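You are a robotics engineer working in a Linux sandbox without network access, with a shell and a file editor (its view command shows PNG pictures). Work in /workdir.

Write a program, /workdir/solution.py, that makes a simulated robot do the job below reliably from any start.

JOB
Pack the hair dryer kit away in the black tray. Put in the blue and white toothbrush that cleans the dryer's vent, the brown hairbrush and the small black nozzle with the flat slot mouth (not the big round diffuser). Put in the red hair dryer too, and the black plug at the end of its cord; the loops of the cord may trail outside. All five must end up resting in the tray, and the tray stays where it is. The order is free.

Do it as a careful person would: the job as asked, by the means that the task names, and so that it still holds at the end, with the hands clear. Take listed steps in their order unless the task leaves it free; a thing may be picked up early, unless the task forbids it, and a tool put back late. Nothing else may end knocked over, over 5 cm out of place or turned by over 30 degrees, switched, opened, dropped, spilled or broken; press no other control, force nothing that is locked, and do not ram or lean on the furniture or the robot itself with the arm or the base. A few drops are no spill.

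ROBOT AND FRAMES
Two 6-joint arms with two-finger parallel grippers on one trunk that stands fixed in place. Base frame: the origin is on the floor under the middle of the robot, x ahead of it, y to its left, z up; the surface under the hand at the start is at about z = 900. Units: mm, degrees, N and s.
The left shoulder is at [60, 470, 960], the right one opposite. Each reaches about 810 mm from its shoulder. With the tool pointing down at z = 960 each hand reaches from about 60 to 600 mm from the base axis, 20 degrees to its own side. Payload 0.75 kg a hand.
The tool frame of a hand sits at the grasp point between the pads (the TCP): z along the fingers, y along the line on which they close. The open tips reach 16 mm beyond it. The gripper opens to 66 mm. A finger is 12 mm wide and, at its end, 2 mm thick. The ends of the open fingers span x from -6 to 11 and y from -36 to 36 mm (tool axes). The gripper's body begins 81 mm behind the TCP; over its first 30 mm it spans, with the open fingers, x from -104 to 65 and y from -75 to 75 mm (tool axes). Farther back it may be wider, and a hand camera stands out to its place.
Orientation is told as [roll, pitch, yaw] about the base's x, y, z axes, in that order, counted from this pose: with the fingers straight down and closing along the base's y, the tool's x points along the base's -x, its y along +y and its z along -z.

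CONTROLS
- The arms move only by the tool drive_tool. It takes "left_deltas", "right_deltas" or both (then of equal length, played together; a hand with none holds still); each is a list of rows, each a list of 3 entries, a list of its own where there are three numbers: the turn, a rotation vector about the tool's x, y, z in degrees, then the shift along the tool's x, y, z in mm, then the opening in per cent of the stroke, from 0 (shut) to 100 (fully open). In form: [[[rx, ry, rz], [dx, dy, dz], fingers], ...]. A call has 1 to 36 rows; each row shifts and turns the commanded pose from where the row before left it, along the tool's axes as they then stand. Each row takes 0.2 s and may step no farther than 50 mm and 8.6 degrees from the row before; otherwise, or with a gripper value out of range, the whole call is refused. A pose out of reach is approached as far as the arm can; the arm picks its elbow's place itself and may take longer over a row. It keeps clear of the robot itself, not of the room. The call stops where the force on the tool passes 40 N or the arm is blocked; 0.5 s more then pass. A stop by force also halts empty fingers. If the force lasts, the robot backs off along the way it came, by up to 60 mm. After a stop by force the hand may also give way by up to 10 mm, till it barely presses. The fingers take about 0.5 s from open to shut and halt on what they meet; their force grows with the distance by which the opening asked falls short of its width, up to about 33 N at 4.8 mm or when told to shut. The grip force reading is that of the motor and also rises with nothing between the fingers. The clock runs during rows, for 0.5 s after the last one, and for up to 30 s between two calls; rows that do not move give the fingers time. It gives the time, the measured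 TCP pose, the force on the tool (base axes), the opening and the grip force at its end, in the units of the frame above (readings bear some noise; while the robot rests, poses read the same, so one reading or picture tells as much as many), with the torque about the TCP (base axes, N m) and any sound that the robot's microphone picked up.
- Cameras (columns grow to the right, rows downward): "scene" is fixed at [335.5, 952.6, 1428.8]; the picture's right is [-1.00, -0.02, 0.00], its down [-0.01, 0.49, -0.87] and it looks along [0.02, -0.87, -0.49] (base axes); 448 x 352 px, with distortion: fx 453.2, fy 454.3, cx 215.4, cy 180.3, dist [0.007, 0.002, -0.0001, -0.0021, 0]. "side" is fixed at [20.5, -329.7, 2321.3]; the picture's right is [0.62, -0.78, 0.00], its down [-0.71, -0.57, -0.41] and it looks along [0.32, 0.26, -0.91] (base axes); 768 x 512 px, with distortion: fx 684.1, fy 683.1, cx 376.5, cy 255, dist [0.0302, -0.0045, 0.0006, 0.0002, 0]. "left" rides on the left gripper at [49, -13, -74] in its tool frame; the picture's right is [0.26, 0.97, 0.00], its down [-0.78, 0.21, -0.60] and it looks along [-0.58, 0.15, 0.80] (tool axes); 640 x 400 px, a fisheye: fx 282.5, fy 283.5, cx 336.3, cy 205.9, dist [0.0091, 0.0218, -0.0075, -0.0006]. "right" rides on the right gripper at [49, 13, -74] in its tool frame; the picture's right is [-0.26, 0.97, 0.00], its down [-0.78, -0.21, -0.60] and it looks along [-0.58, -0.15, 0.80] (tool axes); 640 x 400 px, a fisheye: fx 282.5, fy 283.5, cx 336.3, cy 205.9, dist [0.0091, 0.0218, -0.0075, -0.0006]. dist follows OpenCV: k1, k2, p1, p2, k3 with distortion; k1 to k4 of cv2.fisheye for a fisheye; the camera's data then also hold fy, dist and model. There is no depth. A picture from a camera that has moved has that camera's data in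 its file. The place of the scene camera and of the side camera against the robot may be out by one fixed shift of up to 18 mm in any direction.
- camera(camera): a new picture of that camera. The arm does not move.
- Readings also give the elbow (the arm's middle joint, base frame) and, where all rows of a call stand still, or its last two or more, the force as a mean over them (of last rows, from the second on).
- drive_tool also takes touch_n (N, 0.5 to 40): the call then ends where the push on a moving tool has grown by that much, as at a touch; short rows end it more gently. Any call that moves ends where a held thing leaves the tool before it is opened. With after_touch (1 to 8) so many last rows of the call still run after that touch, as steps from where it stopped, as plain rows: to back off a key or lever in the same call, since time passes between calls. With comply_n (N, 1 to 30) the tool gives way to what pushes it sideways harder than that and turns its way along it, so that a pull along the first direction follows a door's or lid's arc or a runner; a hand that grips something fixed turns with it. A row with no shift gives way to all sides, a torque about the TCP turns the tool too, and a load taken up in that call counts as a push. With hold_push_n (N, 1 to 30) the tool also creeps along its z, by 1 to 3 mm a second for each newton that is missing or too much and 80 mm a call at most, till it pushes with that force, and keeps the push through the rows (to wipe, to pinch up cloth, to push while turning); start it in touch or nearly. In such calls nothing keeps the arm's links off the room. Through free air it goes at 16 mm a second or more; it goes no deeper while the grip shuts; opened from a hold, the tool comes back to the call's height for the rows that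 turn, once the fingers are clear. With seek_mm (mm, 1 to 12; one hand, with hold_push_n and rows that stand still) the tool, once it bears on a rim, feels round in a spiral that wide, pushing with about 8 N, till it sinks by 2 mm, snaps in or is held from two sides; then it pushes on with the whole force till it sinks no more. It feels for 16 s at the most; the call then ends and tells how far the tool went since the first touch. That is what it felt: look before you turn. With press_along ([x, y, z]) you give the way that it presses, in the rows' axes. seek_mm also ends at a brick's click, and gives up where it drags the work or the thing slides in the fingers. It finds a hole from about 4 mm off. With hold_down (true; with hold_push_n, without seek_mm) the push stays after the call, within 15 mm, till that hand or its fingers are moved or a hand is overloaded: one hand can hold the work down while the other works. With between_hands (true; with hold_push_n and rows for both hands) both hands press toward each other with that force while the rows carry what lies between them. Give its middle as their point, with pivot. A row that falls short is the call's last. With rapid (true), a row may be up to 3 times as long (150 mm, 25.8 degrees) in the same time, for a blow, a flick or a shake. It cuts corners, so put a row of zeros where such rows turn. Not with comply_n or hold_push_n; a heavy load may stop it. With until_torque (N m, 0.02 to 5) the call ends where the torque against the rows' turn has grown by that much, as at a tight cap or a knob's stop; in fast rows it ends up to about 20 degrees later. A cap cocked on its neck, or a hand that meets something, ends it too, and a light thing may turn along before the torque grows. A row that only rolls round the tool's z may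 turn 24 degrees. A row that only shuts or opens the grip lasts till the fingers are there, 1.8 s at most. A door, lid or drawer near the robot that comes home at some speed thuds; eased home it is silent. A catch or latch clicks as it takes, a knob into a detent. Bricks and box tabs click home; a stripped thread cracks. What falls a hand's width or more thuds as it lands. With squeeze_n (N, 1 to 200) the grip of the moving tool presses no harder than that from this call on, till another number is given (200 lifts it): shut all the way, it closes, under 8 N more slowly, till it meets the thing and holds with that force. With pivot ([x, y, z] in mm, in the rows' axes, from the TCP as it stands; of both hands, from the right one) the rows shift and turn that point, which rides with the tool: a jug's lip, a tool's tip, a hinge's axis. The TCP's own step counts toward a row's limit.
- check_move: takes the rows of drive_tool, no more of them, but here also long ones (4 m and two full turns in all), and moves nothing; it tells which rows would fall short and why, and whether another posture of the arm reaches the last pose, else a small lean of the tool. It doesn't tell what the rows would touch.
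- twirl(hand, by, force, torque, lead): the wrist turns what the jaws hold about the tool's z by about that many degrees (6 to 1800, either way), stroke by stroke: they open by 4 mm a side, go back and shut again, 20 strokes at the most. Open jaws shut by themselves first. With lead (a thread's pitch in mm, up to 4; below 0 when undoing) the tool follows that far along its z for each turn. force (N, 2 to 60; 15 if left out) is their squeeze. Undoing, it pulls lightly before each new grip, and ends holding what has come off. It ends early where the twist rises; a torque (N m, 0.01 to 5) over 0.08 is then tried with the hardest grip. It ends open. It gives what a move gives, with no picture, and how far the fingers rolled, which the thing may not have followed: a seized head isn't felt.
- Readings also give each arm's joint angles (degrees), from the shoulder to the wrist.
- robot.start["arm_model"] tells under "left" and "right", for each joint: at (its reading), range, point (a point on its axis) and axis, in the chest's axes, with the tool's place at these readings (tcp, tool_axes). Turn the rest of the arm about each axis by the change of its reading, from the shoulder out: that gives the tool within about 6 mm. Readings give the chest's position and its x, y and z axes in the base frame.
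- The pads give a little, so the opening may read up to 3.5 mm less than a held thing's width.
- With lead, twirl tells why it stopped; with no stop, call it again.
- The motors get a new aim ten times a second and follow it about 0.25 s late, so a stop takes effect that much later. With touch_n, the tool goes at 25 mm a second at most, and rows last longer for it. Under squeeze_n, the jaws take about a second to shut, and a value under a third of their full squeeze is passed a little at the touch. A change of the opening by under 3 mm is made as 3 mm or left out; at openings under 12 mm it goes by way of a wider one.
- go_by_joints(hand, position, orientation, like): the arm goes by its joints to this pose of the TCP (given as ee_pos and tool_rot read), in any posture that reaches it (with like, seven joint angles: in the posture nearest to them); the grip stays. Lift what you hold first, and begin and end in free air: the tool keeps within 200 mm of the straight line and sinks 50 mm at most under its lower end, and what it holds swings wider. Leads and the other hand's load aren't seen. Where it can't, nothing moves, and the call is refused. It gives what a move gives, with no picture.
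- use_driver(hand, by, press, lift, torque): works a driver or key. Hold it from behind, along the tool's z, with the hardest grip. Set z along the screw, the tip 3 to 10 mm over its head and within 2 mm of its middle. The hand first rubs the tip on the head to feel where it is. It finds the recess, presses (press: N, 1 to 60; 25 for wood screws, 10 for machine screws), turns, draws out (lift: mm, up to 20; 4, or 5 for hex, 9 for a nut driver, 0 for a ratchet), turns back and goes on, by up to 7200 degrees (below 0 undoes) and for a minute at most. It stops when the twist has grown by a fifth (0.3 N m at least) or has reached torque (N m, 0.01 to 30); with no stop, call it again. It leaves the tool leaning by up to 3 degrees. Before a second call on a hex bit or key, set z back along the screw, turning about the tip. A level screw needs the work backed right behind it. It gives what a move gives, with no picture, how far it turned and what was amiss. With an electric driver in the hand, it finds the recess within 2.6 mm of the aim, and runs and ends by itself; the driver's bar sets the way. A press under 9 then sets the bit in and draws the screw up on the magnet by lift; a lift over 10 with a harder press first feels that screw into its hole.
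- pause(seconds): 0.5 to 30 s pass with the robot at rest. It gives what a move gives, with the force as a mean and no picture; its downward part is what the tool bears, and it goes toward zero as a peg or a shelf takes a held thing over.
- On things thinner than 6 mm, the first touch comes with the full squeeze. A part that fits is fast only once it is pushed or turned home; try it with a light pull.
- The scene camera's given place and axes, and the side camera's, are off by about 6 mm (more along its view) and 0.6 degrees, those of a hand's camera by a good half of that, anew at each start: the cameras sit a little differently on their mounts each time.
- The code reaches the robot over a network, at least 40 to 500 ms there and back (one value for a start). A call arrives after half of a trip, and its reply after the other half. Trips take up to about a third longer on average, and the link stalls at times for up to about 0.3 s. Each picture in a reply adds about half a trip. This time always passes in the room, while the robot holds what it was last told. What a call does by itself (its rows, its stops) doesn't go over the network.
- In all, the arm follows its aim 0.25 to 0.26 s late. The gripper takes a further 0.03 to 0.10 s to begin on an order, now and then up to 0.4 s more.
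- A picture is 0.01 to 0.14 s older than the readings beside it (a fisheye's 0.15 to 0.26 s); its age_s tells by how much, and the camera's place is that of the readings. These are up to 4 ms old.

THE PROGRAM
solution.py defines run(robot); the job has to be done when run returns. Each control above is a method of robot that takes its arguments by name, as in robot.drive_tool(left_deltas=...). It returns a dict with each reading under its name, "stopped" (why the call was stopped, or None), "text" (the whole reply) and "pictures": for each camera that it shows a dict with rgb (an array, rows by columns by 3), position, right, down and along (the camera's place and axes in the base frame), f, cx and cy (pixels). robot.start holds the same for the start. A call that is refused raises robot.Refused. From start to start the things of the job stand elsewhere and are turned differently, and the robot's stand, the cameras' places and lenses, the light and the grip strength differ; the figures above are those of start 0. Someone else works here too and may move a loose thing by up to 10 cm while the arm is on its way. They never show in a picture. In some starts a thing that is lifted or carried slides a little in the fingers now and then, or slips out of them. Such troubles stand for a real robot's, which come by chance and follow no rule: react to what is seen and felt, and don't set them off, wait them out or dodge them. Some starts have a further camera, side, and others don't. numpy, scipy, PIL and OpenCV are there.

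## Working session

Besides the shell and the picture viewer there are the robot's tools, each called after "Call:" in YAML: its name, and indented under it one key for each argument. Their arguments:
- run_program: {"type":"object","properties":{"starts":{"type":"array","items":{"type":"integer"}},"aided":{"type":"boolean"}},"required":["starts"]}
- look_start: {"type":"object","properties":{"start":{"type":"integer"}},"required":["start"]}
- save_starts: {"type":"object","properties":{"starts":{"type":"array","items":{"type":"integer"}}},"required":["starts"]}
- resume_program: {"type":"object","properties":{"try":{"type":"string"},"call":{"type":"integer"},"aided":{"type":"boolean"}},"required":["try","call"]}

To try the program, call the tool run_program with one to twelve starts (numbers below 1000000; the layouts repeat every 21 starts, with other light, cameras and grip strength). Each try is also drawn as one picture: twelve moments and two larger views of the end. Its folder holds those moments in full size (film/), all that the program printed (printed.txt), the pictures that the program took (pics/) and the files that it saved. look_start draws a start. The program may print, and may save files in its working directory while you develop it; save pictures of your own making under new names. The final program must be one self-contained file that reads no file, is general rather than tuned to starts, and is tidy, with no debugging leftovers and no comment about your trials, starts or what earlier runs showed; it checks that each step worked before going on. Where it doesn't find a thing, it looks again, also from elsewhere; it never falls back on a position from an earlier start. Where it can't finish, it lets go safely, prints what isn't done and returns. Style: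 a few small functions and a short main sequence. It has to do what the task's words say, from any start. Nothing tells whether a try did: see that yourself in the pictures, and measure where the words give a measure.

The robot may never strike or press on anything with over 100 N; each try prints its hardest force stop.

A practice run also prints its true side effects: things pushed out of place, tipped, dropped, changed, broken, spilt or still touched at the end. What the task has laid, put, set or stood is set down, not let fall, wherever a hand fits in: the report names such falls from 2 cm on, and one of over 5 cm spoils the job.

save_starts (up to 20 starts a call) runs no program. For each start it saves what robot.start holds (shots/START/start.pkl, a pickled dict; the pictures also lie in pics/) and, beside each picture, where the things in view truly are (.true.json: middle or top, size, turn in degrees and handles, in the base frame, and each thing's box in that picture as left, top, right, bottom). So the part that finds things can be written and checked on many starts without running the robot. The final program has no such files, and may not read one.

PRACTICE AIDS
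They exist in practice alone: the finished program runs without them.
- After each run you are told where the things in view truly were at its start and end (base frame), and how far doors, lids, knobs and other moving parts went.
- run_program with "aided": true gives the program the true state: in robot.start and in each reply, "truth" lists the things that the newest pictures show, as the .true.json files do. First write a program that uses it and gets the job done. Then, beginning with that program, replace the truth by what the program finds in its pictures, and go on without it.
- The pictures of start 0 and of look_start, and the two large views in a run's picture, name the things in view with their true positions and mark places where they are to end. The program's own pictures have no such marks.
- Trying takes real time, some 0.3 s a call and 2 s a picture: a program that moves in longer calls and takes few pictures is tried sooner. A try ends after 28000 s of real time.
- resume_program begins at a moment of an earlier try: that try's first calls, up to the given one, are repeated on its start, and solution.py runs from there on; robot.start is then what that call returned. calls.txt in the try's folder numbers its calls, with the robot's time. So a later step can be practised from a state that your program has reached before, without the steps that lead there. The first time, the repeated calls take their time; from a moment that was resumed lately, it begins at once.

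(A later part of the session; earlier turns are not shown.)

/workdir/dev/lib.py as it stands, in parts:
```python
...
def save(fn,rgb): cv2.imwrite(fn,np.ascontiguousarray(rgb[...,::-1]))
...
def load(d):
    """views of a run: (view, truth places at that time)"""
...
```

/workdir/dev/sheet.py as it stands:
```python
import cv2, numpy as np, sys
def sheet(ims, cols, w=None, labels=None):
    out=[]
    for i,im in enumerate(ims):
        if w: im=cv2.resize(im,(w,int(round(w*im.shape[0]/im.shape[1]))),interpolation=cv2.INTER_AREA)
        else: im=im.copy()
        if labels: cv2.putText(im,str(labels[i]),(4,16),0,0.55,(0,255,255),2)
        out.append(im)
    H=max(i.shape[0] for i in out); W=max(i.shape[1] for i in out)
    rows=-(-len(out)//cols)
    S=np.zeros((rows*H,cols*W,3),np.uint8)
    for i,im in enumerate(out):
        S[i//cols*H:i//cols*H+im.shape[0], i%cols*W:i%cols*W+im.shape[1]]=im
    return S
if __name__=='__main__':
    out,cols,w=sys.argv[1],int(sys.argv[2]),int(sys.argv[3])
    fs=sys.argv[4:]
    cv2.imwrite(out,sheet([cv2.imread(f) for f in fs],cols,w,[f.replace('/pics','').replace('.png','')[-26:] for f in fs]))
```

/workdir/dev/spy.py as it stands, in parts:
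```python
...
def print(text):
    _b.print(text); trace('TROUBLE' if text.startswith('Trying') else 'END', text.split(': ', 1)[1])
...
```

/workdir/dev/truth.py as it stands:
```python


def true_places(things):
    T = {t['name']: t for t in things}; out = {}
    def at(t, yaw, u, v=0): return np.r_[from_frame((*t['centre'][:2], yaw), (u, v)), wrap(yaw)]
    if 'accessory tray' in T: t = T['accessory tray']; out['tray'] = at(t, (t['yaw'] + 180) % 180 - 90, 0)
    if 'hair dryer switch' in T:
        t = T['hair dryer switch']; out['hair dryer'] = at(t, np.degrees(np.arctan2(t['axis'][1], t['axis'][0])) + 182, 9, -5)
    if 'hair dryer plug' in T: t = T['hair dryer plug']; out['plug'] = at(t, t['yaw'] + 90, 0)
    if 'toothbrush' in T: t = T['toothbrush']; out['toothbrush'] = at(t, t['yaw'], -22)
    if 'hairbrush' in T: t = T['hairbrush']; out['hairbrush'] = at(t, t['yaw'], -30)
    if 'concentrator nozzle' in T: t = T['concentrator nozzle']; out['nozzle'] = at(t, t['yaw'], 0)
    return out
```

```bash
cd /workdir; cat solution.py | sed -n 800,1140p
```

```text
    best = plans[0]._replace(cost=np.inf)
    for plan in sorted(plans, key=first)[:40]:
        if plan.cost < best.cost:
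            cost, corners = route(plan, scene.grasp_pose(plan), own.relief)
            lift = corners[0][2] - plan.grasp[1] - COUNTER
            best = min(best, plan._replace(cost=plan.cost + cost, lift=lift), key=first)
    if thing is DRYER and best.cost > 30 and not overhang and rim_gap(scene.tray, scene.where[DRYER][:2]) < -50:
        return plan_move(scene, thing, [], overhang=True)
    if best.cost > UNREACHABLE:
        raise Trouble(f'there is no way to bring the {thing.name} into the tray')
    return best


def plan_push(scene, thing):
    """For a thing with no room for a finger at one side: where to set the shut fingertips there to push it clear.

    Their whole way has to lie on the thing's side of the rim, or they would push the tray."""
    def room(side):
        return relief.room(from_frame(place, footprint(thing) + (0, SHOVE * side)), surface).clip(0, 30).sum()

    place, relief = scene.where[thing], Relief(scene.tray, scene.others(thing))
    surface, pushes = rest_height(scene.tray, place), []
    asides = min(-1, 1, key=room) * np.arange(2, 46, 2)
    ways = np.array(list(product(thing.slides, asides, (0, 180), (0, 15, 30), range(-24, 25, 12))))
    slide, aside = ways[:, :2].T
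    under = cv2.blur(profile(thing), (3, 5))[80 + aside // 2, 80 + slide // 2]
    grasps = np.c_[slide, under + 3, ways[:, 2:]]
    poses = backed(hand_at(from_frame(place, np.c_[0 * aside, aside, 0 * aside + place[2]]), grasps, surface), 16)
    cost = 4 * under + np.abs(ways * (.03, .2, 0, .1, .1)).sum(1) + RANDOM.uniform(0, 2 * scene.tries[thing], len(ways))
    ends = from_frame(place, [np.c_[slide, aside], np.c_[slide, -SHOVE * np.sign(aside)]])
    cost += BLOCKED * ((rim_gap(scene.tray, ends) > 0) != (surface == FLOOR)).any(0)
    for arm in scene.arms:
        total = cost + hand_cost(arm, poses, 0, relief, surface)
        pushes.append(Push(total.min(), thing, arm, grasps[total.argmin()], aside[total.argmin()]))
    return min(pushes, key=first)


def next_move(scene):
    """The plan to push a hemmed-in thing clear, else to pack the first thing that can be carried low, or lowest."""
    todo, plans = [thing for thing in scene.unpacked() if thing in scene.where and scene.tries[thing] < 7], []
    for thing in todo:
        if not free_grasps(scene, thing) and (plan := plan_push(scene, thing)).cost < BLOCKED:
            return plan
    for thing in todo:
        with suppress(Trouble):
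            plans.append(plan_move(scene, thing, [other for other in todo if other is not thing]))
            if plans[-1].lift < 47:
                break
    return min(plans, key=lambda plan: plan.lift, default=None)


# ---------------------------------------------------------------- handling

def above(arm, pose):
    """The pose drawn back to the safe height."""
    return arm.within_reach(backed(pose, max(SAFE - pose[2], 0) / -tool_axes(pose)[2, 2]), 585)


def travel(arm, goal):
    """Takes the empty hand up, over to the goal and down to it."""
    if arm.pose[2] < SAFE - 15:
        arm.move(above(arm, arm.pose), step=20)
    arm.opening = STROKE
    arm.move(above(arm, goal))
    if goal[2] < SAFE:
        arm.move(goal, step=20)


def park(arm):
    pose = np.r_[arm.shoulder[:2] + [230, 60 * arm.side], 1100, 0, 0, 0]
    if np.linalg.norm(arm.pose[:3] - pose[:3]) > 30:
        travel(arm, pose)


def look(arm):
    arm.read(arm.robot.pause(seconds=.5))
    return View(arm, arm.robot.camera(camera=arm.name)['pictures'][arm.name])


def tour(arm, poses, middle=(0, 0)):
    """Views from poses, which are given for the left arm and counted from the middle."""
    views = []
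    for pose in np.array(poses) * [1, arm.side, 1, arm.side, 1, arm.side] + [*middle[:2], 0, 0, 0, 0]:
        with suppress(Trouble):
            travel(arm, arm.within_reach(pose, 575))
            views.append(look(arm))
    return views or [look(arm)]


def holds(arm, thing):
    return arm.opening == 0 and .45 < arm.width / thing.width < 1.3


def take(arm, thing, pose):
    """Comes down round a thing in steps that correct each other, and shuts the fingers on it."""
    arm.opening = thing.opening
    for distance, allowed in (32, 25), (18, 12), (7, 12), (0, 10), (0, 10), (0, 7.5):
        if arm.pose[2] < pose[2] + 1.5:
            break
        if arm.move(backed(pose, distance), step=8) > allowed:
            raise Trouble(f'the fingers met something over the {thing.name}')
    arm.set_fingers(0)
    if not holds(arm, thing):
        raise Trouble(f'the {thing.name} is not in the fingers')


def carry(arm, thing, pose, step):
    arm.move(arm.within_reach(pose), step)
    if not holds(arm, thing):
        raise Trouble(f'the {thing.name} has slipped')


def bring(plan, relief):
    """Lifts the held thing just clear of what is in its way, carries it over and sets it down.

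    A long thing is watched on the way: if one end sinks, the hand goes higher by as much."""
    arm, thing, start = plan.arm, plan.thing, plan.arm.pose
    corners, taken = route(plan, start, relief)[1], look(arm) if thing.swings else None
    length, extra = np.abs(footprint(thing)[:, 0] - plan.grasp[0]).max(), 0
    carry(arm, thing, raised(start, 15), step=8)
    for pose in [corners[0]] + [pose for a, b in pairwise(corners) for pose in arm.path(a, b, 45 if taken else 110)]:
        carry(arm, thing, raised(pose, extra), step=20)
        sunk = length * np.sin(np.radians(swing(thing, plan.grasp[3], taken, look(arm)))) if taken else 0
        if (needed := min(abs(sunk), pose[2] - start[2]) - 8) > extra + 4:
            extra = needed
            carry(arm, thing, raised(pose, extra), step=20)
    for height in 21, 11, 5, 1:
        carry(arm, thing, hand_at(plan.goal, plan.grasp, FLOOR + height), step=8)


def let_go(plan, relief):
    """Opens the fingers a little and draws back. A thing that is still in the air is lowered first."""
    arm, thing = plan.arm, plan.thing
    under = relief.height(from_frame(held_at(arm.pose, plan.grasp), footprint(thing)), 0).max()
    if holds(arm, thing) and (height := arm.pose[2] - plan.grasp[1] - under) > 8:
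        with suppress(Trouble):
            arm.move(raised(arm.pose, -height), step=6)
    arm.set_fingers(min(max(arm.width, thing.width) + 14, STROKE))
    arm.move(arm.within_reach(backed(arm.pose, 35)), step=10)


def push(arm, pose, shift):
    """Sets the shut fingertips down at the pose, sweeps them along and lifts them."""
    arm.opening = 0
    try:
        for height, allowed in (45, 25), (30, 12), (18, 8), (10, 8), (4, 12), (0, 12):
            if arm.move(raised(pose, height), step=8) > allowed:
                raise Trouble('the fingertips met something')
        arm.move(raised(pose + np.r_[shift, 0, 0, 0, 0], max(arm.pose[2] - pose[2], 0)), step=4)
    finally:
        arm.move(arm.within_reach(raised(arm.pose, 40)), step=10)


# ---------------------------------------------------------------- the job

# The left hand's poses for looking over the counter, and, counted from the tray's middle, for looking at the tray.
SWEEP = [(250, 380, 1170, 0, 5, 0), (300, 380, 1170, 0, 28, 0), (450, 370, 1120, 0, 32, 0),
         (400, 260, 1120, 90, 0, 0), (330, 150, 1120, -10, 15, 0)]
ROUND_TRAY = [(-170, 20, 1110, -10, 20, 0), (-70, 50, 1090, -75, 12, 0), (-80, 80, 1080, -130, 0, 10),
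              (-40, 130, 1090, -30, 25, 0), (-70, 40, 1090, 50, 0, -10)]
SURVEYS = 6   # how often the whole counter is looked over at the most


class Scene:
    """The arms, and what is known of the tray and the things."""

    def __init__(self, robot):
        self.arms = [Arm(robot, 'left'), Arm(robot, 'right')]
        self.tray = None
        self.where, self.last = {}, {}             # where the things are, and where they were before that
        self.handled, self.packed = set(), set()   # the things touched so far, and those seen in the tray
        self.unchecked = None                      # the move whose result is still to be looked at
        self.tries, self.surveys = Counter(), 0

    def use(self, arm):
        for other in self.arms:
            if other is not arm:
                park(other)
        return arm

    def others(self, thing):
        cord = [(CORD, self.where[PLUG])] if PLUG in self.where and thing not in (PLUG, DRYER) else []
        return cord + [(other, place) for other, place in self.where.items() if other is not thing]

    def grasp_pose(self, plan):
        return hand_at(self.where[plan.thing], plan.grasp, rest_height(self.tray, self.where[plan.thing]))

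    def unpacked(self):
        """The things not seen within the rim. One that has been seen there is allowed a greater error of sight."""
        self.packed = {thing for thing, place in self.where.items() if rim_gap(
            self.tray, from_frame(place, footprint(thing))).min() > -thing.leeway - 9 * (thing in self.packed)}
        return [thing for thing in KIT if thing not in self.packed]

    def forget(self, things):
        """Has these things searched for anew."""
        self.last.update({thing: self.where.pop(thing) for thing in things if thing in self.where})
        self.unchecked = None

    def note(self, thing, sightings):
        """Takes the best sighting for the thing's place, if in doubt the nearest; with no good one, it is lost."""
        before = self.last[thing] = self.where.pop(thing, self.last.get(thing, np.zeros(3)))
        good = []
        for score, place in sightings:
            if thing is NOZZLE:   # it is the same when turned round
                place[2] = before[2] + wrap(2 * (place[2] - before[2])) / 2
            score += .12 * max(1 - apart(place, before) / 100, 0)
            score -= .2 * (thing not in self.handled and rim_gap(self.tray, place[:2]) > 0)
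            if score > thing.enough and not mistaken(thing, place, self.others(thing)):
                good.append((score, place))
        if good:
            self.where[thing] = max(good, key=first)[1]

    def follow(self, thing, views):
        self.note(thing, locate(thing, views, self.tray, self.where[thing], 100))

    def follow_tray(self, views):
        """Fits the tray anew; if it has gone from its place, everything has to be found again."""
        guesses = (self.tray, GATES[3:]), (self.tray, GATES), (spot_tray(views), GATES)
        agreeing, tray = max((fit_tray(views, guess, ERRORS / 1e3, gates) for guess, gates in guesses), key=first)
        if agreeing < AGREEING:
            self.forget(KIT)
            raise Trouble('the tray is not where it was')
        self.tray = tray


def peek(scene, place, turn=0):
    """A view from close over a place, by the nearer hand."""
    arm = scene.use(min(scene.arms, key=lambda arm: np.linalg.norm(place[:2] - arm.shoulder[:2])))
    x, y = place[:2] - arm.shoulder[:2]
    travel(arm, above(arm, np.r_[place[:2], RIM - 10, np.degrees(np.arctan2(y, x)) + turn, 10, 0]))
    return look(arm)


def find(scene, thing, views):
    """Searches the views for a thing; failing that, looks closely where it last was and where it most likely is."""
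    sightings = ranked(search(thing, views, scene.tray, scene.others(thing)))
    scene.note(thing, sightings)
    likely = [place for _, place in sightings if not mistaken(thing, place, scene.others(thing))]
    for place in scene.last[thing], *likely[:1]:
        if thing not in scene.where and place.any():
            scene.note(thing, locate(thing, [peek(scene, place, RANDOM.uniform(-45, 45))], scene.tray, place, 100))


def survey(scene):
    """Looks over the counter with both hands, calibrates them on the tray and finds the things that are missing."""
    scene.surveys += 1
    views = []
    for arm in scene.arms:
        sweep = tour(scene.use(arm), SWEEP)
        place_camera(sweep)
        views += sweep
    tray = spot_tray(views)
    for arm in scene.arms[::-1]:
        views += tour(scene.use(arm), ROUND_TRAY, tray)
    agreeing, tray = fit_tray(views, tray, ERRORS if scene.tray is None else ERRORS / 5)
    if agreeing < AGREEING:
        raise Trouble('the tray is not found')
    scene.tray = tray
    for thing in BY_SIZE:
        if thing not in scene.where:
            find(scene, thing, views)


def inspect(scene):
    """Looks at the tray from all round, at what lies in or by it, and at what was just handled."""
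    arm, handled = scene.use(scene.unchecked.arm), scene.unchecked.thing
    travel(arm, above(arm, arm.pose))
    views = [look(arm)] + tour(arm, ROUND_TRAY[:4], scene.tray)
    scene.follow_tray(views)
    for thing in BY_SIZE:
        if thing in scene.where and (thing is handled or rim_gap(scene.tray, scene.where[thing][:2]) > -50):
            scene.follow(thing, [peek(scene, scene.where[thing])] if thing.black else views)
    scene.unchecked = None


def aim(scene, plan):
    """Looks at a thing from above and from close by; gives the pose for the grasp if it still lies as planned."""
    def confirm():
        scene.follow(thing, [look(arm)])
        if thing not in scene.where or apart(scene.where[thing], planned) > 22:
            raise Trouble(f'the {thing.name} is not where it was')

    thing, arm, planned = plan.thing, scene.use(plan.arm), scene.where[plan.thing]
    scene.tries[thing] += 1
    travel(arm, above(arm, scene.grasp_pose(plan)))
    confirm()
    arm.move(arm.within_reach(backed(scene.grasp_pose(plan), 65), 595), step=20)
    confirm()
    scene.handled.add(thing)
    scene.unchecked = plan
    return scene.grasp_pose(plan)


def pack(scene, plan):
    """Brings a thing into the tray. Whatever happens, the hand lets go low and draws back."""
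    pose, relief = aim(scene, plan), Relief(scene.tray, scene.others(plan.thing))
    try:
        take(plan.arm, plan.thing, pose)
        plan.grasp[1] += plan.arm.pose[2] - pose[2]   # the height at which it is really held
        bring(plan, relief)
    finally:
        scene.where[plan.thing] = held_at(plan.arm.pose, plan.grasp)
        let_go(plan, relief)


def push_clear(scene, plan):
    """Pushes a thing away from what it lies against."""
    pose = backed(aim(scene, plan), 16)
    across = from_frame((0, 0, scene.where[plan.thing][2]), (0, 1))
    pose[:2] += across * plan.aside
    push(plan.arm, pose, -across * (plan.aside + SHOVE * np.sign(plan.aside)))


def run(robot):
    scene = Scene(robot)
    for _ in range(70):
        try:
            if scene.unchecked:
                inspect(scene)
            elif len(scene.where) < len(KIT) and scene.surveys < SURVEYS:
                survey(scene)
            elif plan := next_move(scene):
                (pack if isinstance(plan, Plan) else push_clear)(scene, plan)
            elif scene.unpacked() and scene.surveys < SURVEYS:
                scene.forget(scene.unpacked())
            else:
                break
        except (Trouble, robot.Refused) as trouble:
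            print(f'Trying again: {trouble}.')
    for arm in scene.arms:
        with suppress(Trouble, robot.Refused):
            park(arm)
    missing = ', '.join(thing.name for thing in scene.unpacked())
    print(f'Not done: not seen in the tray: {missing}.' if missing else 'Done: all five things lie in the tray.')
```

Call:
run_program:
  starts: [362,363,364,365,366,367,368,369,370,371,372,373]
  aided: false

```text
start 362: the program ran to its end; ended at 978 s after 555 calls; force stops 0; side effects: none; picture: runs/035_start362/film.png
truly, at the start (base frame, mm): toothbrush middle [598.0, 285.0, 908.0], turned 19.0 degrees; accessory tray middle [520.0, 80.0, 910.0], turned -90.0 degrees; hairbrush middle [450.0, 491.0, 920.0], turned 152.0 degrees; concentrator nozzle middle [393.0, 263.0, 928.0], turned -174.0 degrees; hair dryer plug middle [426.0, -90.0, 909.0], turned 92.0 degrees; hair dryer middle [650.0, -386.0, 921.0], turned 130.0 degrees; comb middle [450.0, 1000.0, 902.0], turned -90.0 degrees; hair dryer cord middle [491.0, -266.0, 905.0]
truly, at the end (base frame, mm): toothbrush middle [376.0, 93.0, 912.0], turned -100.0 degrees; accessory tray middle [520.0, 80.0, 910.0], turned -90.0 degrees; hairbrush middle [575.0, 163.0, 924.0], turned -10.0 degrees; concentrator nozzle middle [439.0, 67.0, 932.0], turned -30.0 degrees; hair dryer plug middle [398.0, -6.0, 913.0], turned 98.0 degrees; hair dryer middle [537.0, 37.0, 930.0], turned -112.0 degrees; hair dryer cord middle [456.0, -197.0, 909.0]; outlet switch middle [696.0, 645.0, 1017.0], turned to -12.0 degrees (shut -12.0, open 12.0)
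truly, parts that move: outlet switch turns from -12 (shut) to 12 (open) degrees: -12 at the start, -12 to -12 on the way, -12 at the end; fan wheel turns from 0 (shut) to 360 (open) degrees: 0 at the start, -1.7 to 0.2 on the way, -1.5 at the end; hair dryer switch slides from 0 (shut) to 22 (open) mm: 0 at the start, 0 to 0 on the way, 0 at the end; right grey cupboard door turns from 0 (shut) to 108 (open) degrees: 0 at the start, 0 to 0 on the way, 0 at the end
Trying again: the left arm was stopped in row 3 (left hand): the held thing left the tool; the commanded pose is now the measured one.
Trying again: the hairbrush is not where it was.
Trying again: the left arm was stopped in row 3 (left hand): the held thing left the tool; the commanded pose is now the measured one.
Done: all five things lie in the tray.

start 363: the program ran to its end; ended at 729 s after 401 calls; force stops 0; side effects: none; picture: runs/035_start363/film.png
truly, at the start (base frame, mm): toothbrush middle [585.0, 340.0, 908.0], turned -16.0 degrees; accessory tray middle [520.0, 130.0, 910.0], turned -90.0 degrees; hairbrush middle [432.0, 483.0, 920.0], turned 150.0 degrees; concentrator nozzle middle [372.0, 344.0, 928.0], turned 4.0 degrees; hair dryer plug middle [426.0, -40.0, 909.0], turned 92.0 degrees; hair dryer middle [650.0, -336.0, 921.0], turned 130.0 degrees; hair dryer cord middle [491.0, -216.0, 905.0]; outlet switch middle [696.0, 695.0, 1017.0], turned to -12.0 degrees (shut -12.0, open 12.0)
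truly, at the end (base frame, mm): toothbrush middle [639.0, 148.0, 912.0], turned -70.0 degrees; accessory tray middle [520.0, 130.0, 910.0], turned -90.0 degrees; hairbrush middle [470.0, 220.0, 924.0], turned 179.0 degrees; concentrator nozzle middle [409.0, 128.0, 932.0], turned 150.0 degrees; hair dryer plug middle [381.0, 77.0, 913.0], turned 92.0 degrees; hair dryer middle [522.0, 88.0, 930.0], turned -108.0 degrees; outlet switch middle [696.0, 695.0, 1017.0], turned to -12.0 degrees (shut -12.0, open 12.0)
truly, parts that move: outlet switch turns from -12 (shut) to 12 (open) degrees: -12 at the start, -12 to -12 on the way, -12 at the end; hair dryer switch slides from 0 (shut) to 22 (open) mm: 0 at the start, 0 to 0 on the way, 0 at the end; fan wheel turns from 0 (shut) to 360 (open) degrees: -6 at the start, -6 to -4.8 on the way, -4.8 at the end
Done: all five things lie in the tray.

start 364: the program ran to its end; ended at 845 s after 483 calls; force stops 0; side effects: tray was pushed out of place; hairbrush was let fall 3 cm into its place; picture: runs/035_start364/film.png
truly, at the start (base frame, mm): toothbrush middle [558.0, 246.0, 908.0], turned 8.0 degrees; accessory tray middle [470.0, 30.0, 910.0], turned -90.0 degrees; hairbrush middle [543.0, 379.0, 920.0], turned -156.0 degrees; concentrator nozzle middle [293.0, 341.0, 928.0], turned -118.0 degrees; hair dryer plug middle [376.0, -140.0, 909.0], turned 92.0 degrees; hair dryer middle [600.0, -436.0, 921.0], turned 130.0 degrees; hair dryer cord middle [441.0, -316.0, 905.0]; comb middle [400.0, 950.0, 902.0], turned -90.0 degrees; outlet switch middle [646.0, 595.0, 1017.0], turned to -12.0 degrees (shut -12.0, open 12.0)
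truly, at the end (base frame, mm): toothbrush middle [373.0, -66.0, 912.0], turned -38.0 degrees; accessory tray middle [467.0, -65.0, 910.0], turned -78.0 degrees; hairbrush middle [473.0, 19.0, 924.0], turned -156.0 degrees; concentrator nozzle middle [342.0, -103.0, 932.0], turned 96.0 degrees; hair dryer plug middle [358.0, -188.0, 914.0], turned 106.0 degrees; hair dryer middle [523.0, -97.0, 930.0], turned -106.0 degrees; hair dryer cord middle [426.0, -344.0, 910.0]; outlet switch middle [646.0, 595.0, 1017.0], turned to -12.0 degrees (shut -12.0, open 12.0)
truly, parts that move: outlet switch turns from -12 (shut) to 12 (open) degrees: -12 at the start, -12 to -12 on the way, -12 at the end; fan wheel turns from 0 (shut) to 360 (open) degrees: 0 at the start, -1.3 to 0.2 on the way, -1.2 at the end; hair dryer switch slides from 0 (shut) to 22 (open) mm: 0 at the start, 0 to 0 on the way, 0 at the end
Trying again: the left arm was stopped in row 4 (left hand): the held thing left the tool; the commanded pose is now the measured one.
Done: all five things lie in the tray.

start 365: the program ran to its end; ended at 915 s after 500 calls; force stops 0; side effects: none; picture: runs/035_start365/film.png
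truly, at the start (base frame, mm): toothbrush middle [566.0, 301.0, 908.0], turned 9.0 degrees; accessory tray middle [520.0, 130.0, 910.0], turned -90.0 degrees; hairbrush middle [592.0, 493.0, 920.0], turned -93.0 degrees; concentrator nozzle middle [372.0, 342.0, 928.0], turned -166.0 degrees; hair dryer plug middle [426.0, -40.0, 909.0], turned 92.0 degrees; hair dryer middle [650.0, -336.0, 921.0], turned 130.0 degrees; hair dryer cord middle [491.0, -216.0, 905.0]
truly, at the end (base frame, mm): toothbrush middle [406.0, 162.0, 912.0], turned 120.0 degrees; accessory tray middle [517.0, 129.0, 910.0], turned -90.0 degrees; hairbrush middle [576.0, 214.0, 924.0], turned -9.0 degrees; concentrator nozzle middle [389.0, 98.0, 932.0], turned 149.0 degrees; hair dryer plug middle [373.0, 40.0, 912.0], turned 97.0 degrees; hair dryer middle [529.0, 86.0, 930.0], turned -110.0 degrees; outlet switch middle [696.0, 695.0, 1017.0], turned to -12.0 degrees (shut -12.0, open 12.0)
truly, parts that move: outlet switch turns from -12 (shut) to 12 (open) degrees: -12 at the start, -12 to -12 on the way, -12 at the end; hair dryer switch slides from 0 (shut) to 22 (open) mm: 0 at the start, 0 to 0 on the way, 0 at the end; fan wheel turns from 0 (shut) to 360 (open) degrees: -2 at the start, -2.1 to -1.7 on the way, -1.9 at the end
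Done: all five things lie in the tray.

start 366: the program ran to its end; ended at 799 s after 400 calls; force stops 0; side effects: none; picture: runs/035_start366/film.png
truly, at the start (base frame, mm): toothbrush middle [657.0, 277.0, 908.0], turned -172.0 degrees; accessory tray middle [520.0, 80.0, 910.0], turned -90.0 degrees; hairbrush middle [579.0, 412.0, 920.0], turned 5.0 degrees; concentrator nozzle middle [404.0, 272.0, 928.0], turned 103.0 degrees; hair dryer plug middle [426.0, -90.0, 909.0], turned 92.0 degrees; hair dryer middle [650.0, -386.0, 921.0], turned 130.0 degrees; hair dryer cord middle [491.0, -266.0, 905.0]; comb middle [450.0, 1000.0, 902.0], turned -90.0 degrees; outlet switch middle [696.0, 645.0, 1017.0], turned to -12.0 degrees (shut -12.0, open 12.0)
truly, at the end (base frame, mm): toothbrush middle [390.0, 94.0, 912.0], turned -109.0 degrees; accessory tray middle [520.0, 80.0, 910.0], turned -90.0 degrees; hairbrush middle [581.0, 160.0, 924.0], turned -9.0 degrees; concentrator nozzle middle [449.0, 65.0, 932.0], turned -37.0 degrees; hair dryer plug middle [419.0, 11.0, 913.0], turned 91.0 degrees; hair dryer middle [546.0, 42.0, 930.0], turned -107.0 degrees; outlet switch middle [696.0, 645.0, 1017.0], turned to -12.0 degrees (shut -12.0, open 12.0); hair dryer cord middle [459.0, -192.0, 909.0]
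truly, parts that move: outlet switch turns from -12 (shut) to 12 (open) degrees: -12 at the start, -12 to -12 on the way, -12 at the end; hair dryer switch slides from 0 (shut) to 22 (open) mm: 0 at the start, 0 to 0 on the way, 0 at the end; fan wheel turns from 0 (shut) to 360 (open) degrees: 0 at the start, -1.1 to 1.3 on the way, 0.9 at the end
Done: all five things lie in the tray.

start 367: the program ran to its end; ended at 832 s after 450 calls; force stops 0; side effects: none; picture: runs/035_start367/film.png
truly, at the start (base frame, mm): toothbrush middle [632.0, 270.0, 908.0], turned 163.0 degrees; accessory tray middle [520.0, 80.0, 910.0], turned -90.0 degrees; hairbrush middle [381.0, 433.0, 920.0], turned 46.0 degrees; concentrator nozzle middle [484.0, 272.0, 928.0], turned 120.0 degrees; hair dryer plug middle [426.0, -90.0, 909.0], turned 92.0 degrees; hair dryer middle [650.0, -386.0, 921.0], turned 130.0 degrees; hair dryer cord middle [491.0, -266.0, 905.0]; comb middle [450.0, 1000.0, 902.0], turned -90.0 degrees; outlet switch middle [696.0, 645.0, 1017.0], turned to -12.0 degrees (shut -12.0, open 12.0)
truly, at the end (base frame, mm): toothbrush middle [424.0, 116.0, 912.0], turned 120.0 degrees; accessory tray middle [519.0, 78.0, 910.0], turned -90.0 degrees; hairbrush middle [540.0, 157.0, 924.0], turned -180.0 degrees; concentrator nozzle middle [405.0, 46.0, 932.0], turned -30.0 degrees; hair dryer plug middle [389.0, -19.0, 912.0], turned 97.0 degrees; hair dryer middle [546.0, 20.0, 930.0], turned -111.0 degrees; hair dryer cord middle [444.0, -212.0, 909.0]; outlet switch middle [696.0, 645.0, 1017.0], turned to -12.0 degrees (shut -12.0, open 12.0)
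truly, parts that move: outlet switch turns from -12 (shut) to 12 (open) degrees: -12 at the start, -12 to -12 on the way, -12 at the end; hair dryer switch slides from 0 (shut) to 22 (open) mm: 0 at the start, 0 to 0 on the way, 0 at the end; right grey cupboard door turns from 0 (shut) to 108 (open) degrees: 0 at the start, 0 to 0 on the way, 0 at the end; fan wheel turns from 0 (shut) to 360 (open) degrees: -0.2 at the start, -0.9 to -0.1 on the way, -0.3 at the end
Done: all five things lie in the tray.

start 368: the program ran to its end; ended at 909 s after 421 calls; force stops 0; side effects: none; picture: runs/035_start368/film.png
truly, at the start (base frame, mm): toothbrush middle [631.0, 320.0, 908.0], turned -11.0 degrees; accessory tray middle [447.0, 137.0, 910.0], turned 91.0 degrees; hairbrush middle [397.0, 476.0, 920.0], turned 23.0 degrees; concentrator nozzle middle [444.0, 331.0, 928.0], turned -83.0 degrees; hair dryer plug middle [426.0, -40.0, 909.0], turned 92.0 degrees; hair dryer middle [650.0, -336.0, 921.0], turned 130.0 degrees; hair dryer cord middle [491.0, -216.0, 905.0]
truly, at the end (base frame, mm): toothbrush middle [311.0, 157.0, 912.0], turned 82.0 degrees; accessory tray middle [447.0, 137.0, 910.0], turned 91.0 degrees; hairbrush middle [497.0, 224.0, 924.0], turned -8.0 degrees; concentrator nozzle middle [357.0, 118.0, 932.0], turned 62.0 degrees; hair dryer plug middle [317.0, 35.0, 913.0], turned 111.0 degrees; hair dryer middle [460.0, 94.0, 930.0], turned -109.0 degrees; fan wheel middle [435.0, 155.0, 943.0], turned to -0.3 degrees (shut 0.0, open 360.0); hair dryer cord middle [407.0, -142.0, 909.0]; outlet switch middle [696.0, 695.0, 1017.0], turned to -12.0 degrees (shut -12.0, open 12.0)
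truly, parts that move: outlet switch turns from -12 (shut) to 12 (open) degrees: -12 at the start, -12 to -12 on the way, -12 at the end; hair dryer switch slides from 0 (shut) to 22 (open) mm: 0 at the start, 0 to 0 on the way, 0 at the end; right grey cupboard door turns from 0 (shut) to 108 (open) degrees: 0 at the start, 0 to 0 on the way, 0 at the end; fan wheel turns from 0 (shut) to 360 (open) degrees: -1.1 at the start, -1.2 to 0.2 on the way, -0.3 at the end; middle yellow cupboard door turns from 0 (shut) to 108 (open) degrees: 0 at the start, 0 to 0 on the way, 0 at the end
Done: all five things lie in the tray.

start 369: the program ran to its end; ended at 958 s after 548 calls; force stops 0; side effects: none; picture: runs/035_start369/film.png
truly, at the start (base frame, mm): toothbrush middle [588.0, 359.0, 908.0], turned 11.0 degrees; accessory tray middle [520.0, 130.0, 910.0], turned -90.0 degrees; hairbrush middle [518.0, 559.0, 920.0], turned -53.0 degrees; concentrator nozzle middle [369.0, 315.0, 928.0], turned 178.0 degrees; hair dryer plug middle [426.0, -40.0, 909.0], turned 92.0 degrees; hair dryer middle [650.0, -336.0, 921.0], turned 130.0 degrees; hair dryer cord middle [491.0, -216.0, 905.0]
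truly, at the end (base frame, mm): toothbrush middle [425.0, 150.0, 912.0], turned -59.0 degrees; accessory tray middle [517.0, 127.0, 910.0], turned -89.0 degrees; hairbrush middle [573.0, 206.0, 924.0], turned -9.0 degrees; concentrator nozzle middle [402.0, 102.0, 932.0], turned -29.0 degrees; hair dryer plug middle [372.0, 47.0, 912.0], turned 103.0 degrees; hair dryer middle [541.0, 85.0, 930.0], turned -112.0 degrees
truly, parts that move: outlet switch turns from -12 (shut) to 12 (open) degrees: -12 at the start, -12 to -12 on the way, -12 at the end; hair dryer switch slides from 0 (shut) to 22 (open) mm: 0 at the start, 0 to 0 on the way, 0 at the end; fan wheel turns from 0 (shut) to 360 (open) degrees: -1.2 at the start, -1.7 to -1.1 on the way, -1.7 at the end
Done: all five things lie in the tray.

start 370: the program ran to its end; ended at 754 s after 413 calls; force stops 0; side effects: none; picture: runs/035_start370/film.png
truly, at the start (base frame, mm): toothbrush middle [543.0, 272.0, 908.0], turned 162.0 degrees; accessory tray middle [520.0, 80.0, 910.0], turned -90.0 degrees; hairbrush middle [569.0, 448.0, 920.0], turned -51.0 degrees; concentrator nozzle middle [406.0, 372.0, 928.0], turned -71.0 degrees; hair dryer plug middle [426.0, -90.0, 909.0], turned 92.0 degrees; hair dryer middle [650.0, -386.0, 921.0], turned 130.0 degrees; hair dryer cord middle [491.0, -266.0, 905.0]
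truly, at the end (base frame, mm): toothbrush middle [435.0, 114.0, 912.0], turned 120.0 degrees; accessory tray middle [519.0, 79.0, 910.0], turned -90.0 degrees; hairbrush middle [579.0, 164.0, 924.0], turned -9.0 degrees; concentrator nozzle middle [399.0, 56.0, 932.0], turned 60.0 degrees; hair dryer plug middle [396.0, -8.0, 912.0], turned 93.0 degrees; hair dryer middle [556.0, 32.0, 931.0], turned -113.0 degrees; hair dryer cord middle [453.0, -204.0, 910.0]; outlet switch middle [696.0, 645.0, 1017.0], turned to -12.0 degrees (shut -12.0, open 12.0)
truly, parts that move: hair dryer switch slides from 0 (shut) to 22 (open) mm: 0 at the start, 0 to 0 on the way, 0 at the end; outlet switch turns from -12 (shut) to 12 (open) degrees: -12 at the start, -12 to -12 on the way, -12 at the end; fan wheel turns from 0 (shut) to 360 (open) degrees: -2 at the start, -2.1 to -1.8 on the way, -1.9 at the end
Done: all five things lie in the tray.

start 371: the program ran to its end; ended at 741 s after 370 calls; force stops 0; side effects: none; picture: runs/035_start371/film.png
truly, at the start (base frame, mm): toothbrush middle [516.0, 233.0, 908.0], turned -11.0 degrees; accessory tray middle [470.0, 30.0, 910.0], turned -90.0 degrees; hairbrush middle [474.0, 451.0, 920.0], turned -122.0 degrees; concentrator nozzle middle [292.0, 235.0, 928.0], turned -85.0 degrees; hair dryer plug middle [376.0, -140.0, 909.0], turned 92.0 degrees; hair dryer middle [600.0, -436.0, 921.0], turned 130.0 degrees; hair dryer cord middle [440.0, -316.0, 905.0]; comb middle [400.0, 950.0, 902.0], turned -90.0 degrees; outlet switch middle [646.0, 595.0, 1017.0], turned to -12.0 degrees (shut -12.0, open 12.0)
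truly, at the end (base frame, mm): toothbrush middle [484.0, 116.0, 912.0], turned -1.0 degrees; accessory tray middle [470.0, 30.0, 910.0], turned -90.0 degrees; hairbrush middle [394.0, 41.0, 924.0], turned -50.0 degrees; concentrator nozzle middle [356.0, -27.0, 932.0], turned -22.0 degrees; hair dryer plug middle [349.0, -85.0, 914.0], turned 87.0 degrees; hair dryer middle [545.0, 4.0, 930.0], turned -93.0 degrees; hair dryer cord middle [437.0, -280.0, 910.0]; outlet switch middle [646.0, 595.0, 1017.0], turned to -12.0 degrees (shut -12.0, open 12.0)
truly, parts that move: outlet switch turns from -12 (shut) to 12 (open) degrees: -12 at the start, -12 to -12 on the way, -12 at the end; fan wheel turns from 0 (shut) to 360 (open) degrees: 0 at the start, -0.2 to 1 on the way, 0.6 at the end; hair dryer switch slides from 0 (shut) to 22 (open) mm: 0 at the start, 0 to 0 on the way, 0 at the end
Trying again: the toothbrush is not where it was.
Done: all five things lie in the tray.

start 372: the program ran to its end; ended at 733 s after 386 calls; force stops 0; side effects: none; picture: runs/035_start372/film.png
truly, at the start (base frame, mm): toothbrush middle [648.0, 315.0, 908.0], turned 14.0 degrees; accessory tray middle [520.0, 130.0, 910.0], turned -90.0 degrees; hairbrush middle [517.0, 502.0, 920.0], turned 29.0 degrees; concentrator nozzle middle [344.0, 317.0, 928.0], turned -138.0 degrees; hair dryer plug middle [426.0, -40.0, 909.0], turned 92.0 degrees; hair dryer middle [650.0, -336.0, 921.0], turned 130.0 degrees; hair dryer cord middle [491.0, -216.0, 905.0]
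truly, at the end (base frame, mm): toothbrush middle [457.0, 203.0, 912.0], turned -11.0 degrees; accessory tray middle [520.0, 130.0, 910.0], turned -90.0 degrees; hairbrush middle [577.0, 213.0, 924.0], turned -10.0 degrees; concentrator nozzle middle [412.0, 129.0, 932.0], turned 148.0 degrees; hair dryer plug middle [375.0, 56.0, 912.0], turned 92.0 degrees; hair dryer middle [523.0, 85.0, 930.0], turned -110.0 degrees; outlet switch middle [696.0, 695.0, 1017.0], turned to -12.0 degrees (shut -12.0, open 12.0)
truly, parts that move: outlet switch turns from -12 (shut) to 12 (open) degrees: -12 at the start, -12 to -12 on the way, -12 at the end; hair dryer switch slides from 0 (shut) to 22 (open) mm: 0 at the start, 0 to 0 on the way, 0 at the end; fan wheel turns from 0 (shut) to 360 (open) degrees: -3.5 at the start, -3.5 to -1.4 on the way, -1.4 at the end
Done: all five things lie in the tray.

start 373: the program ran to its end; ended at 660 s after 393 calls; force stops 0; side effects: none; picture: runs/035_start373/film.png
truly, at the start (base frame, mm): toothbrush middle [482.0, 215.0, 908.0], turned 173.0 degrees; accessory tray middle [470.0, 30.0, 910.0], turned -90.0 degrees; hairbrush middle [511.0, 381.0, 920.0], turned -68.0 degrees; concentrator nozzle middle [279.0, 234.0, 928.0], turned -109.0 degrees; hair dryer plug middle [376.0, -140.0, 909.0], turned 92.0 degrees; hair dryer middle [600.0, -436.0, 921.0], turned 130.0 degrees; comb middle [400.0, 950.0, 902.0], turned -90.0 degrees; hair dryer cord middle [440.0, -316.0, 905.0]; outlet switch middle [646.0, 595.0, 1017.0], turned to -12.0 degrees (shut -12.0, open 12.0); diffuser middle [700.0, 850.0, 939.0], turned -90.0 degrees
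truly, at the end (base frame, mm): toothbrush middle [490.0, 118.0, 912.0], turned 0.0 degrees; accessory tray middle [470.0, 28.0, 910.0], turned -90.0 degrees; hairbrush middle [401.0, 35.0, 924.0], turned -60.0 degrees; concentrator nozzle middle [354.0, -23.0, 932.0], turned -26.0 degrees; hair dryer plug middle [338.0, -87.0, 914.0], turned 87.0 degrees; hair dryer middle [535.0, 6.0, 930.0], turned -93.0 degrees; hair dryer cord middle [431.0, -276.0, 910.0]; outlet switch middle [646.0, 595.0, 1017.0], turned to -12.0 degrees (shut -12.0, open 12.0)
truly, parts that move: outlet switch turns from -12 (shut) to 12 (open) degrees: -12 at the start, -12 to -12 on the way, -12 at the end; hair dryer switch slides from 0 (shut) to 22 (open) mm: 0 at the start, 0 to 0 on the way, 0 at the end; right grey cupboard door turns from 0 (shut) to 108 (open) degrees: 0 at the start, 0 to 0 on the way, 0 at the end; fan wheel turns from 0 (shut) to 360 (open) degrees: 0.4 at the start, 0.4 to 1.1 on the way, 1 at the end
Done: all five things lie in the tray.
```

View /workdir/runs/035_start364/film.png

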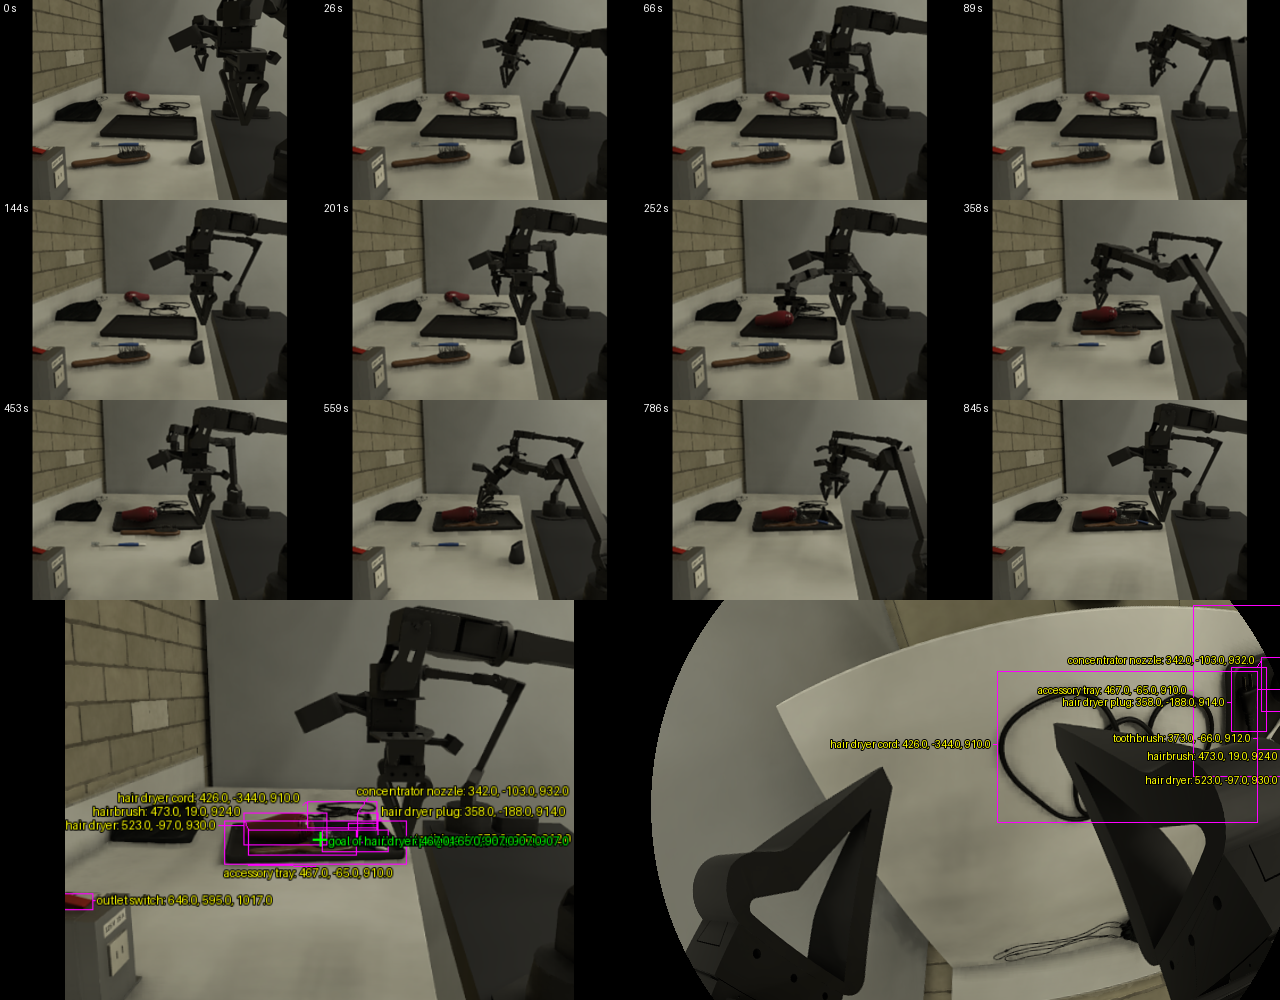

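```bash
cd /workdir; ls runs/035_start364 runs/035_start364/film; ls runs/035_start364/pics | wc -l; cat runs/035_start364/printed.txt; head -5 runs/035_start364/calls.txt; cat dev/tr.sh; cat dev/z17.py; cat dev/resume.sh; cat dev/build.sh
```

```text
runs/035_start364:
calls.txt
film
film.png
pics
printed.txt
solution.py

runs/035_start364/film:
00_0s.png
01_26s.png
02_66s.png
03_89s.png
04_144s.png
05_201s.png
06_252s.png
07_358s.png
08_453s.png
09_559s.png
10_786s.png
11_845s.png
250
Trying again: the left arm was stopped in row 4 (left hand): the held thing left the tool; the commanded pose is now the measured one.
Done: all five things lie in the tray.
1 3.9 s drive_tool
2 7.3 s drive_tool
3 8.3 s pause
4 8.4 s camera
5 10.4 s drive_tool
grep -v "take\|bring\|look\|width\|height" /workdir/runs/$1/trace.txt | sed 's/\.  */ /g; s/\[ */[/g; s/\.\]/]/g' | cut -c1-${2:-170}
from lib import *
d,a,b,st=sys.argv[1],*map(int,sys.argv[2:5])
fs=sorted(glob.glob(f'/workdir/runs/{d}/pics/*.png'),key=lambda f:int(f.split('/')[-1].split('_')[0]))
fs=fs[a:b:st]
save(sys.argv[5],sheet([np.uint8(255*(cv2.imread(f)[...,::-1]/255.)**.7) for f in fs],6,260,[f.split('/')[-1][:-4] for f in fs]))
# usage: resume.sh RUN  -> solution.py able to start from a moment of RUN
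bash /workdir/dev/build.sh
python - <<PY
import pickle, numpy as np
st = pickle.load(open('/workdir/runs/$1/log.pkl','rb'))[0][-1]
keep = {k: st[k] for k in ('arm_model', 'chest position')}
def plain(x): return {k: plain(v) for k, v in x.items()} if isinstance(x, dict) else np.asarray(x).tolist() if not isinstance(x, str) else x
open('/workdir/solution.py','a').write('''
_KEEP = %r
_run2 = run
_init = Scene.__init__
def _init2(self, robot):
    _init(self, robot); self.handled = set(KIT)
Scene.__init__ = _init2
class _Re:
    def __init__(s, r): s._q = r; s.start = {**_KEEP, **r.pause(seconds=.5), **({'truth': []} if 'truth' in r.start else {})}
    def __getattr__(s, n): return getattr(s._q, n)
def run(robot): _run2(_Re(robot))
''' % plain(keep))
PY
[ -n "$2" ] && cat >> /workdir/solution.py <<PY
_insp = inspect
def inspect(scene):
    _insp(scene)
    if sum(scene.tries.values()) >= $2: scene.tries.update({t: 9 for t in KIT})
_surv = survey
def survey(scene):
    scene.last[PLUG] = np.array([325., 15, -160]); _surv(scene)
PY
cd /workdir; cat src/[a-f]_*.py dev/truth.py dev/spy.py > solution.py; python -m pyflakes solution.py 2>/dev/null; python -c "import ast;ast.parse(open('solution.py').read())"; wc -l solution.py
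```

```bash
cd /workdir; grep -n "" runs/035_start364/calls.txt | awk '$2>250 && $2<365' | cut -d: -f2 | tr '\n' ';' ; echo; ls runs/035_start364/pics | grep png | sort -n | tr '\n' ' '; cat runs/035_start364/pics/$(ls runs/035_start364/pics | grep json | sort -n | sed -n 50p)
```

```text
131 250.7 s drive_tool;132 251.6 s drive_tool;133 252.8 s drive_tool;134 254.5 s drive_tool;135 256.1 s drive_tool;136 257.0 s drive_tool;137 258.1 s pause;138 258.1 s camera;139 262.8 s drive_tool;140 263.8 s pause;141 263.9 s camera;142 267.9 s drive_tool;143 268.9 s pause;144 269.0 s camera;145 271.8 s drive_tool;146 272.9 s pause;147 272.9 s camera;148 277.6 s drive_tool;149 278.6 s pause;150 278.6 s camera;151 288.0 s drive_tool;152 289.1 s pause;153 289.1 s camera;154 297.4 s drive_tool;155 304.9 s drive_tool;156 305.9 s pause;157 305.9 s camera;158 308.1 s drive_tool;159 309.1 s pause;160 309.1 s camera;161 311.4 s drive_tool;162 312.4 s drive_tool;163 313.3 s drive_tool;164 314.5 s drive_tool;165 316.1 s drive_tool;166 317.2 s pause;167 317.3 s camera;168 318.5 s drive_tool;169 319.6 s drive_tool;170 320.7 s pause;171 320.7 s camera;172 322.0 s drive_tool;173 323.1 s pause;174 323.1 s camera;175 324.2 s drive_tool;176 325.3 s drive_tool;177 326.4 s pause;178 326.4 s camera;179 327.5 s drive_tool;180 328.6 s drive_tool;181 329.7 s pause;182 329.7 s camera;183 331.2 s drive_tool;184 332.2 s pause;185 332.3 s camera;186 333.4 s drive_tool;187 335.0 s drive_tool;188 336.1 s pause;189 336.1 s camera;190 337.2 s drive_tool;191 338.7 s drive_tool;192 339.8 s pause;193 339.8 s camera;194 341.2 s drive_tool;195 342.2 s pause;196 342.3 s camera;197 343.5 s drive_tool;198 344.6 s pause;199 344.6 s camera;200 345.9 s drive_tool;201 346.9 s pause;202 347.0 s camera;203 348.9 s drive_tool;204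 350.1 s drive_tool;205 351.1 s drive_tool;206 352.2 s drive_tool;207 353.4 s drive_tool;208 354.9 s drive_tool;209 356.5 s drive_tool;210 357.4 s drive_tool;211 358.5 s pause;212 358.5 s camera;
000_left.png 000_right.png 000_scene.png 000_side.png 005_left.png 008_left.png 012_left.png 016_left.png 020_left.png 025_right.png 029_right.png 032_right.png 036_right.png 040_right.png 043_right.png 047_right.png 051_right.png 055_right.png 059_right.png 065_left.png 068_left.png 072_left.png 076_left.png 080_left.png 085_right.png 089_right.png 111_right.png 115_right.png 118_right.png 122_right.png 125_right.png 129_right.png 133_right.png 136_right.png 166_right.png 169_right.png 173_right.png 176_right.png 179_right.png 183_right.png 188_left.png 191_left.png 198_left.png 202_left.png 206_left.png 210_left.png 214_left.png 217_left.png 221_left.png 226_left.png 229_left.png 232_left.png 235_left.png 246_left.png 249_left.png 252_left.png 255_left.png 259_left.png 264_right.png 268_left.png 271_left.png 274_left.png 278_left.png 281_left.png 285_right.png 288_right.png 291_right.png 295_right.png 298_right.png 301_right.png 304_right.png 307_right.png 311_right.png 314_right.png 318_left.png 321_left.png 325_left.png 328_left.png 331_left.png 335_left.png 338_left.png 345_left.png 349_left.png 352_left.png 356_left.png 365_left.png 368_left.png 371_left.png 374_left.png 377_left.png 382_right.png 386_left.png 389_left.png 418_left.png 422_left.png 425_left.png 428_left.png 431_left.png 436_right.png 439_right.png 443_left.png 446_left.png 453_left.png 457_left.png 460_left.png 464_left.png 467_left.png 470_left.png 473_left.png 476_left.png 479_left.png 482_left.png 485_left.png 488_left.png 491_left.png 494_left.png 497_left.png 500_left.png 511_left.png 514_left.png 517_left.png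 520_left.png 523_left.png 528_right.png 531_right.png {"position": [585.7, 274.7, 1062.7], "right": [0.3846, -0.9102, 0.1539], "down": [-0.8148, -0.2563, 0.5202], "along": [-0.434, -0.3253, -0.8401], "f": 282.5, "cx": 336.3, "cy": 205.9, "fy": 283.5, "dist": [0.0091, 0.0218, -0.0075, -0.0006], "model": "fisheye", "age_s": 0.226}
```

```bash
cd /workdir/dev; cat > z20.py <<'E'
from lib import *
d=sys.argv[1]; a,b=map(int,sys.argv[2:4])
fs=sorted(glob.glob(f'/workdir/runs/{d}/pics/*.png'),key=lambda f:int(f.split('/')[-1].split('_')[0]))
fs=[f for f in fs if a<=int(f.split('/')[-1].split('_')[0])<=b]
for f in fs: print(f.split('/')[-1], json.load(open(f[:-4]+'.json'))['position'])
save(sys.argv[4],sheet([np.uint8(255*(cv2.imread(f)[...,::-1]/255.)**.7) for f in fs],int(sys.argv[5]) if len(sys.argv)>5 else 4,480,[f.split('/')[-1][:-4] for f in fs]))
E
python z20.py 035_start364 188 249 a.png; ls -la ../v/a.png
```

```text
188_left.png [597.3, 447.2, 1098.5]
191_left.png [608.2, 437.4, 1061.5]
198_left.png [618.9, 433.6, 998.3]
202_left.png [619.3, 434.7, 1035.9]
206_left.png [615.3, 414.3, 1032.0]
210_left.png [612.6, 396.9, 1041.6]
214_left.png [612.1, 376.6, 1047.9]
217_left.png [606.8, 353.2, 1046.4]
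221_left.png [598.7, 314.3, 1055.9]
226_left.png [585.7, 274.7, 1062.7]
229_left.png [576.1, 231.9, 1059.6]
232_left.png [565.2, 188.1, 1060.6]
235_left.png [551.5, 144.4, 1059.5]
246_left.png [538.9, 160.9, 1107.8]
249_left.png [223.9, 49.4, 1159.6]
-rw-r--r-- 1 agent agent 3316332 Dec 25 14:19 ../v/a.png
```

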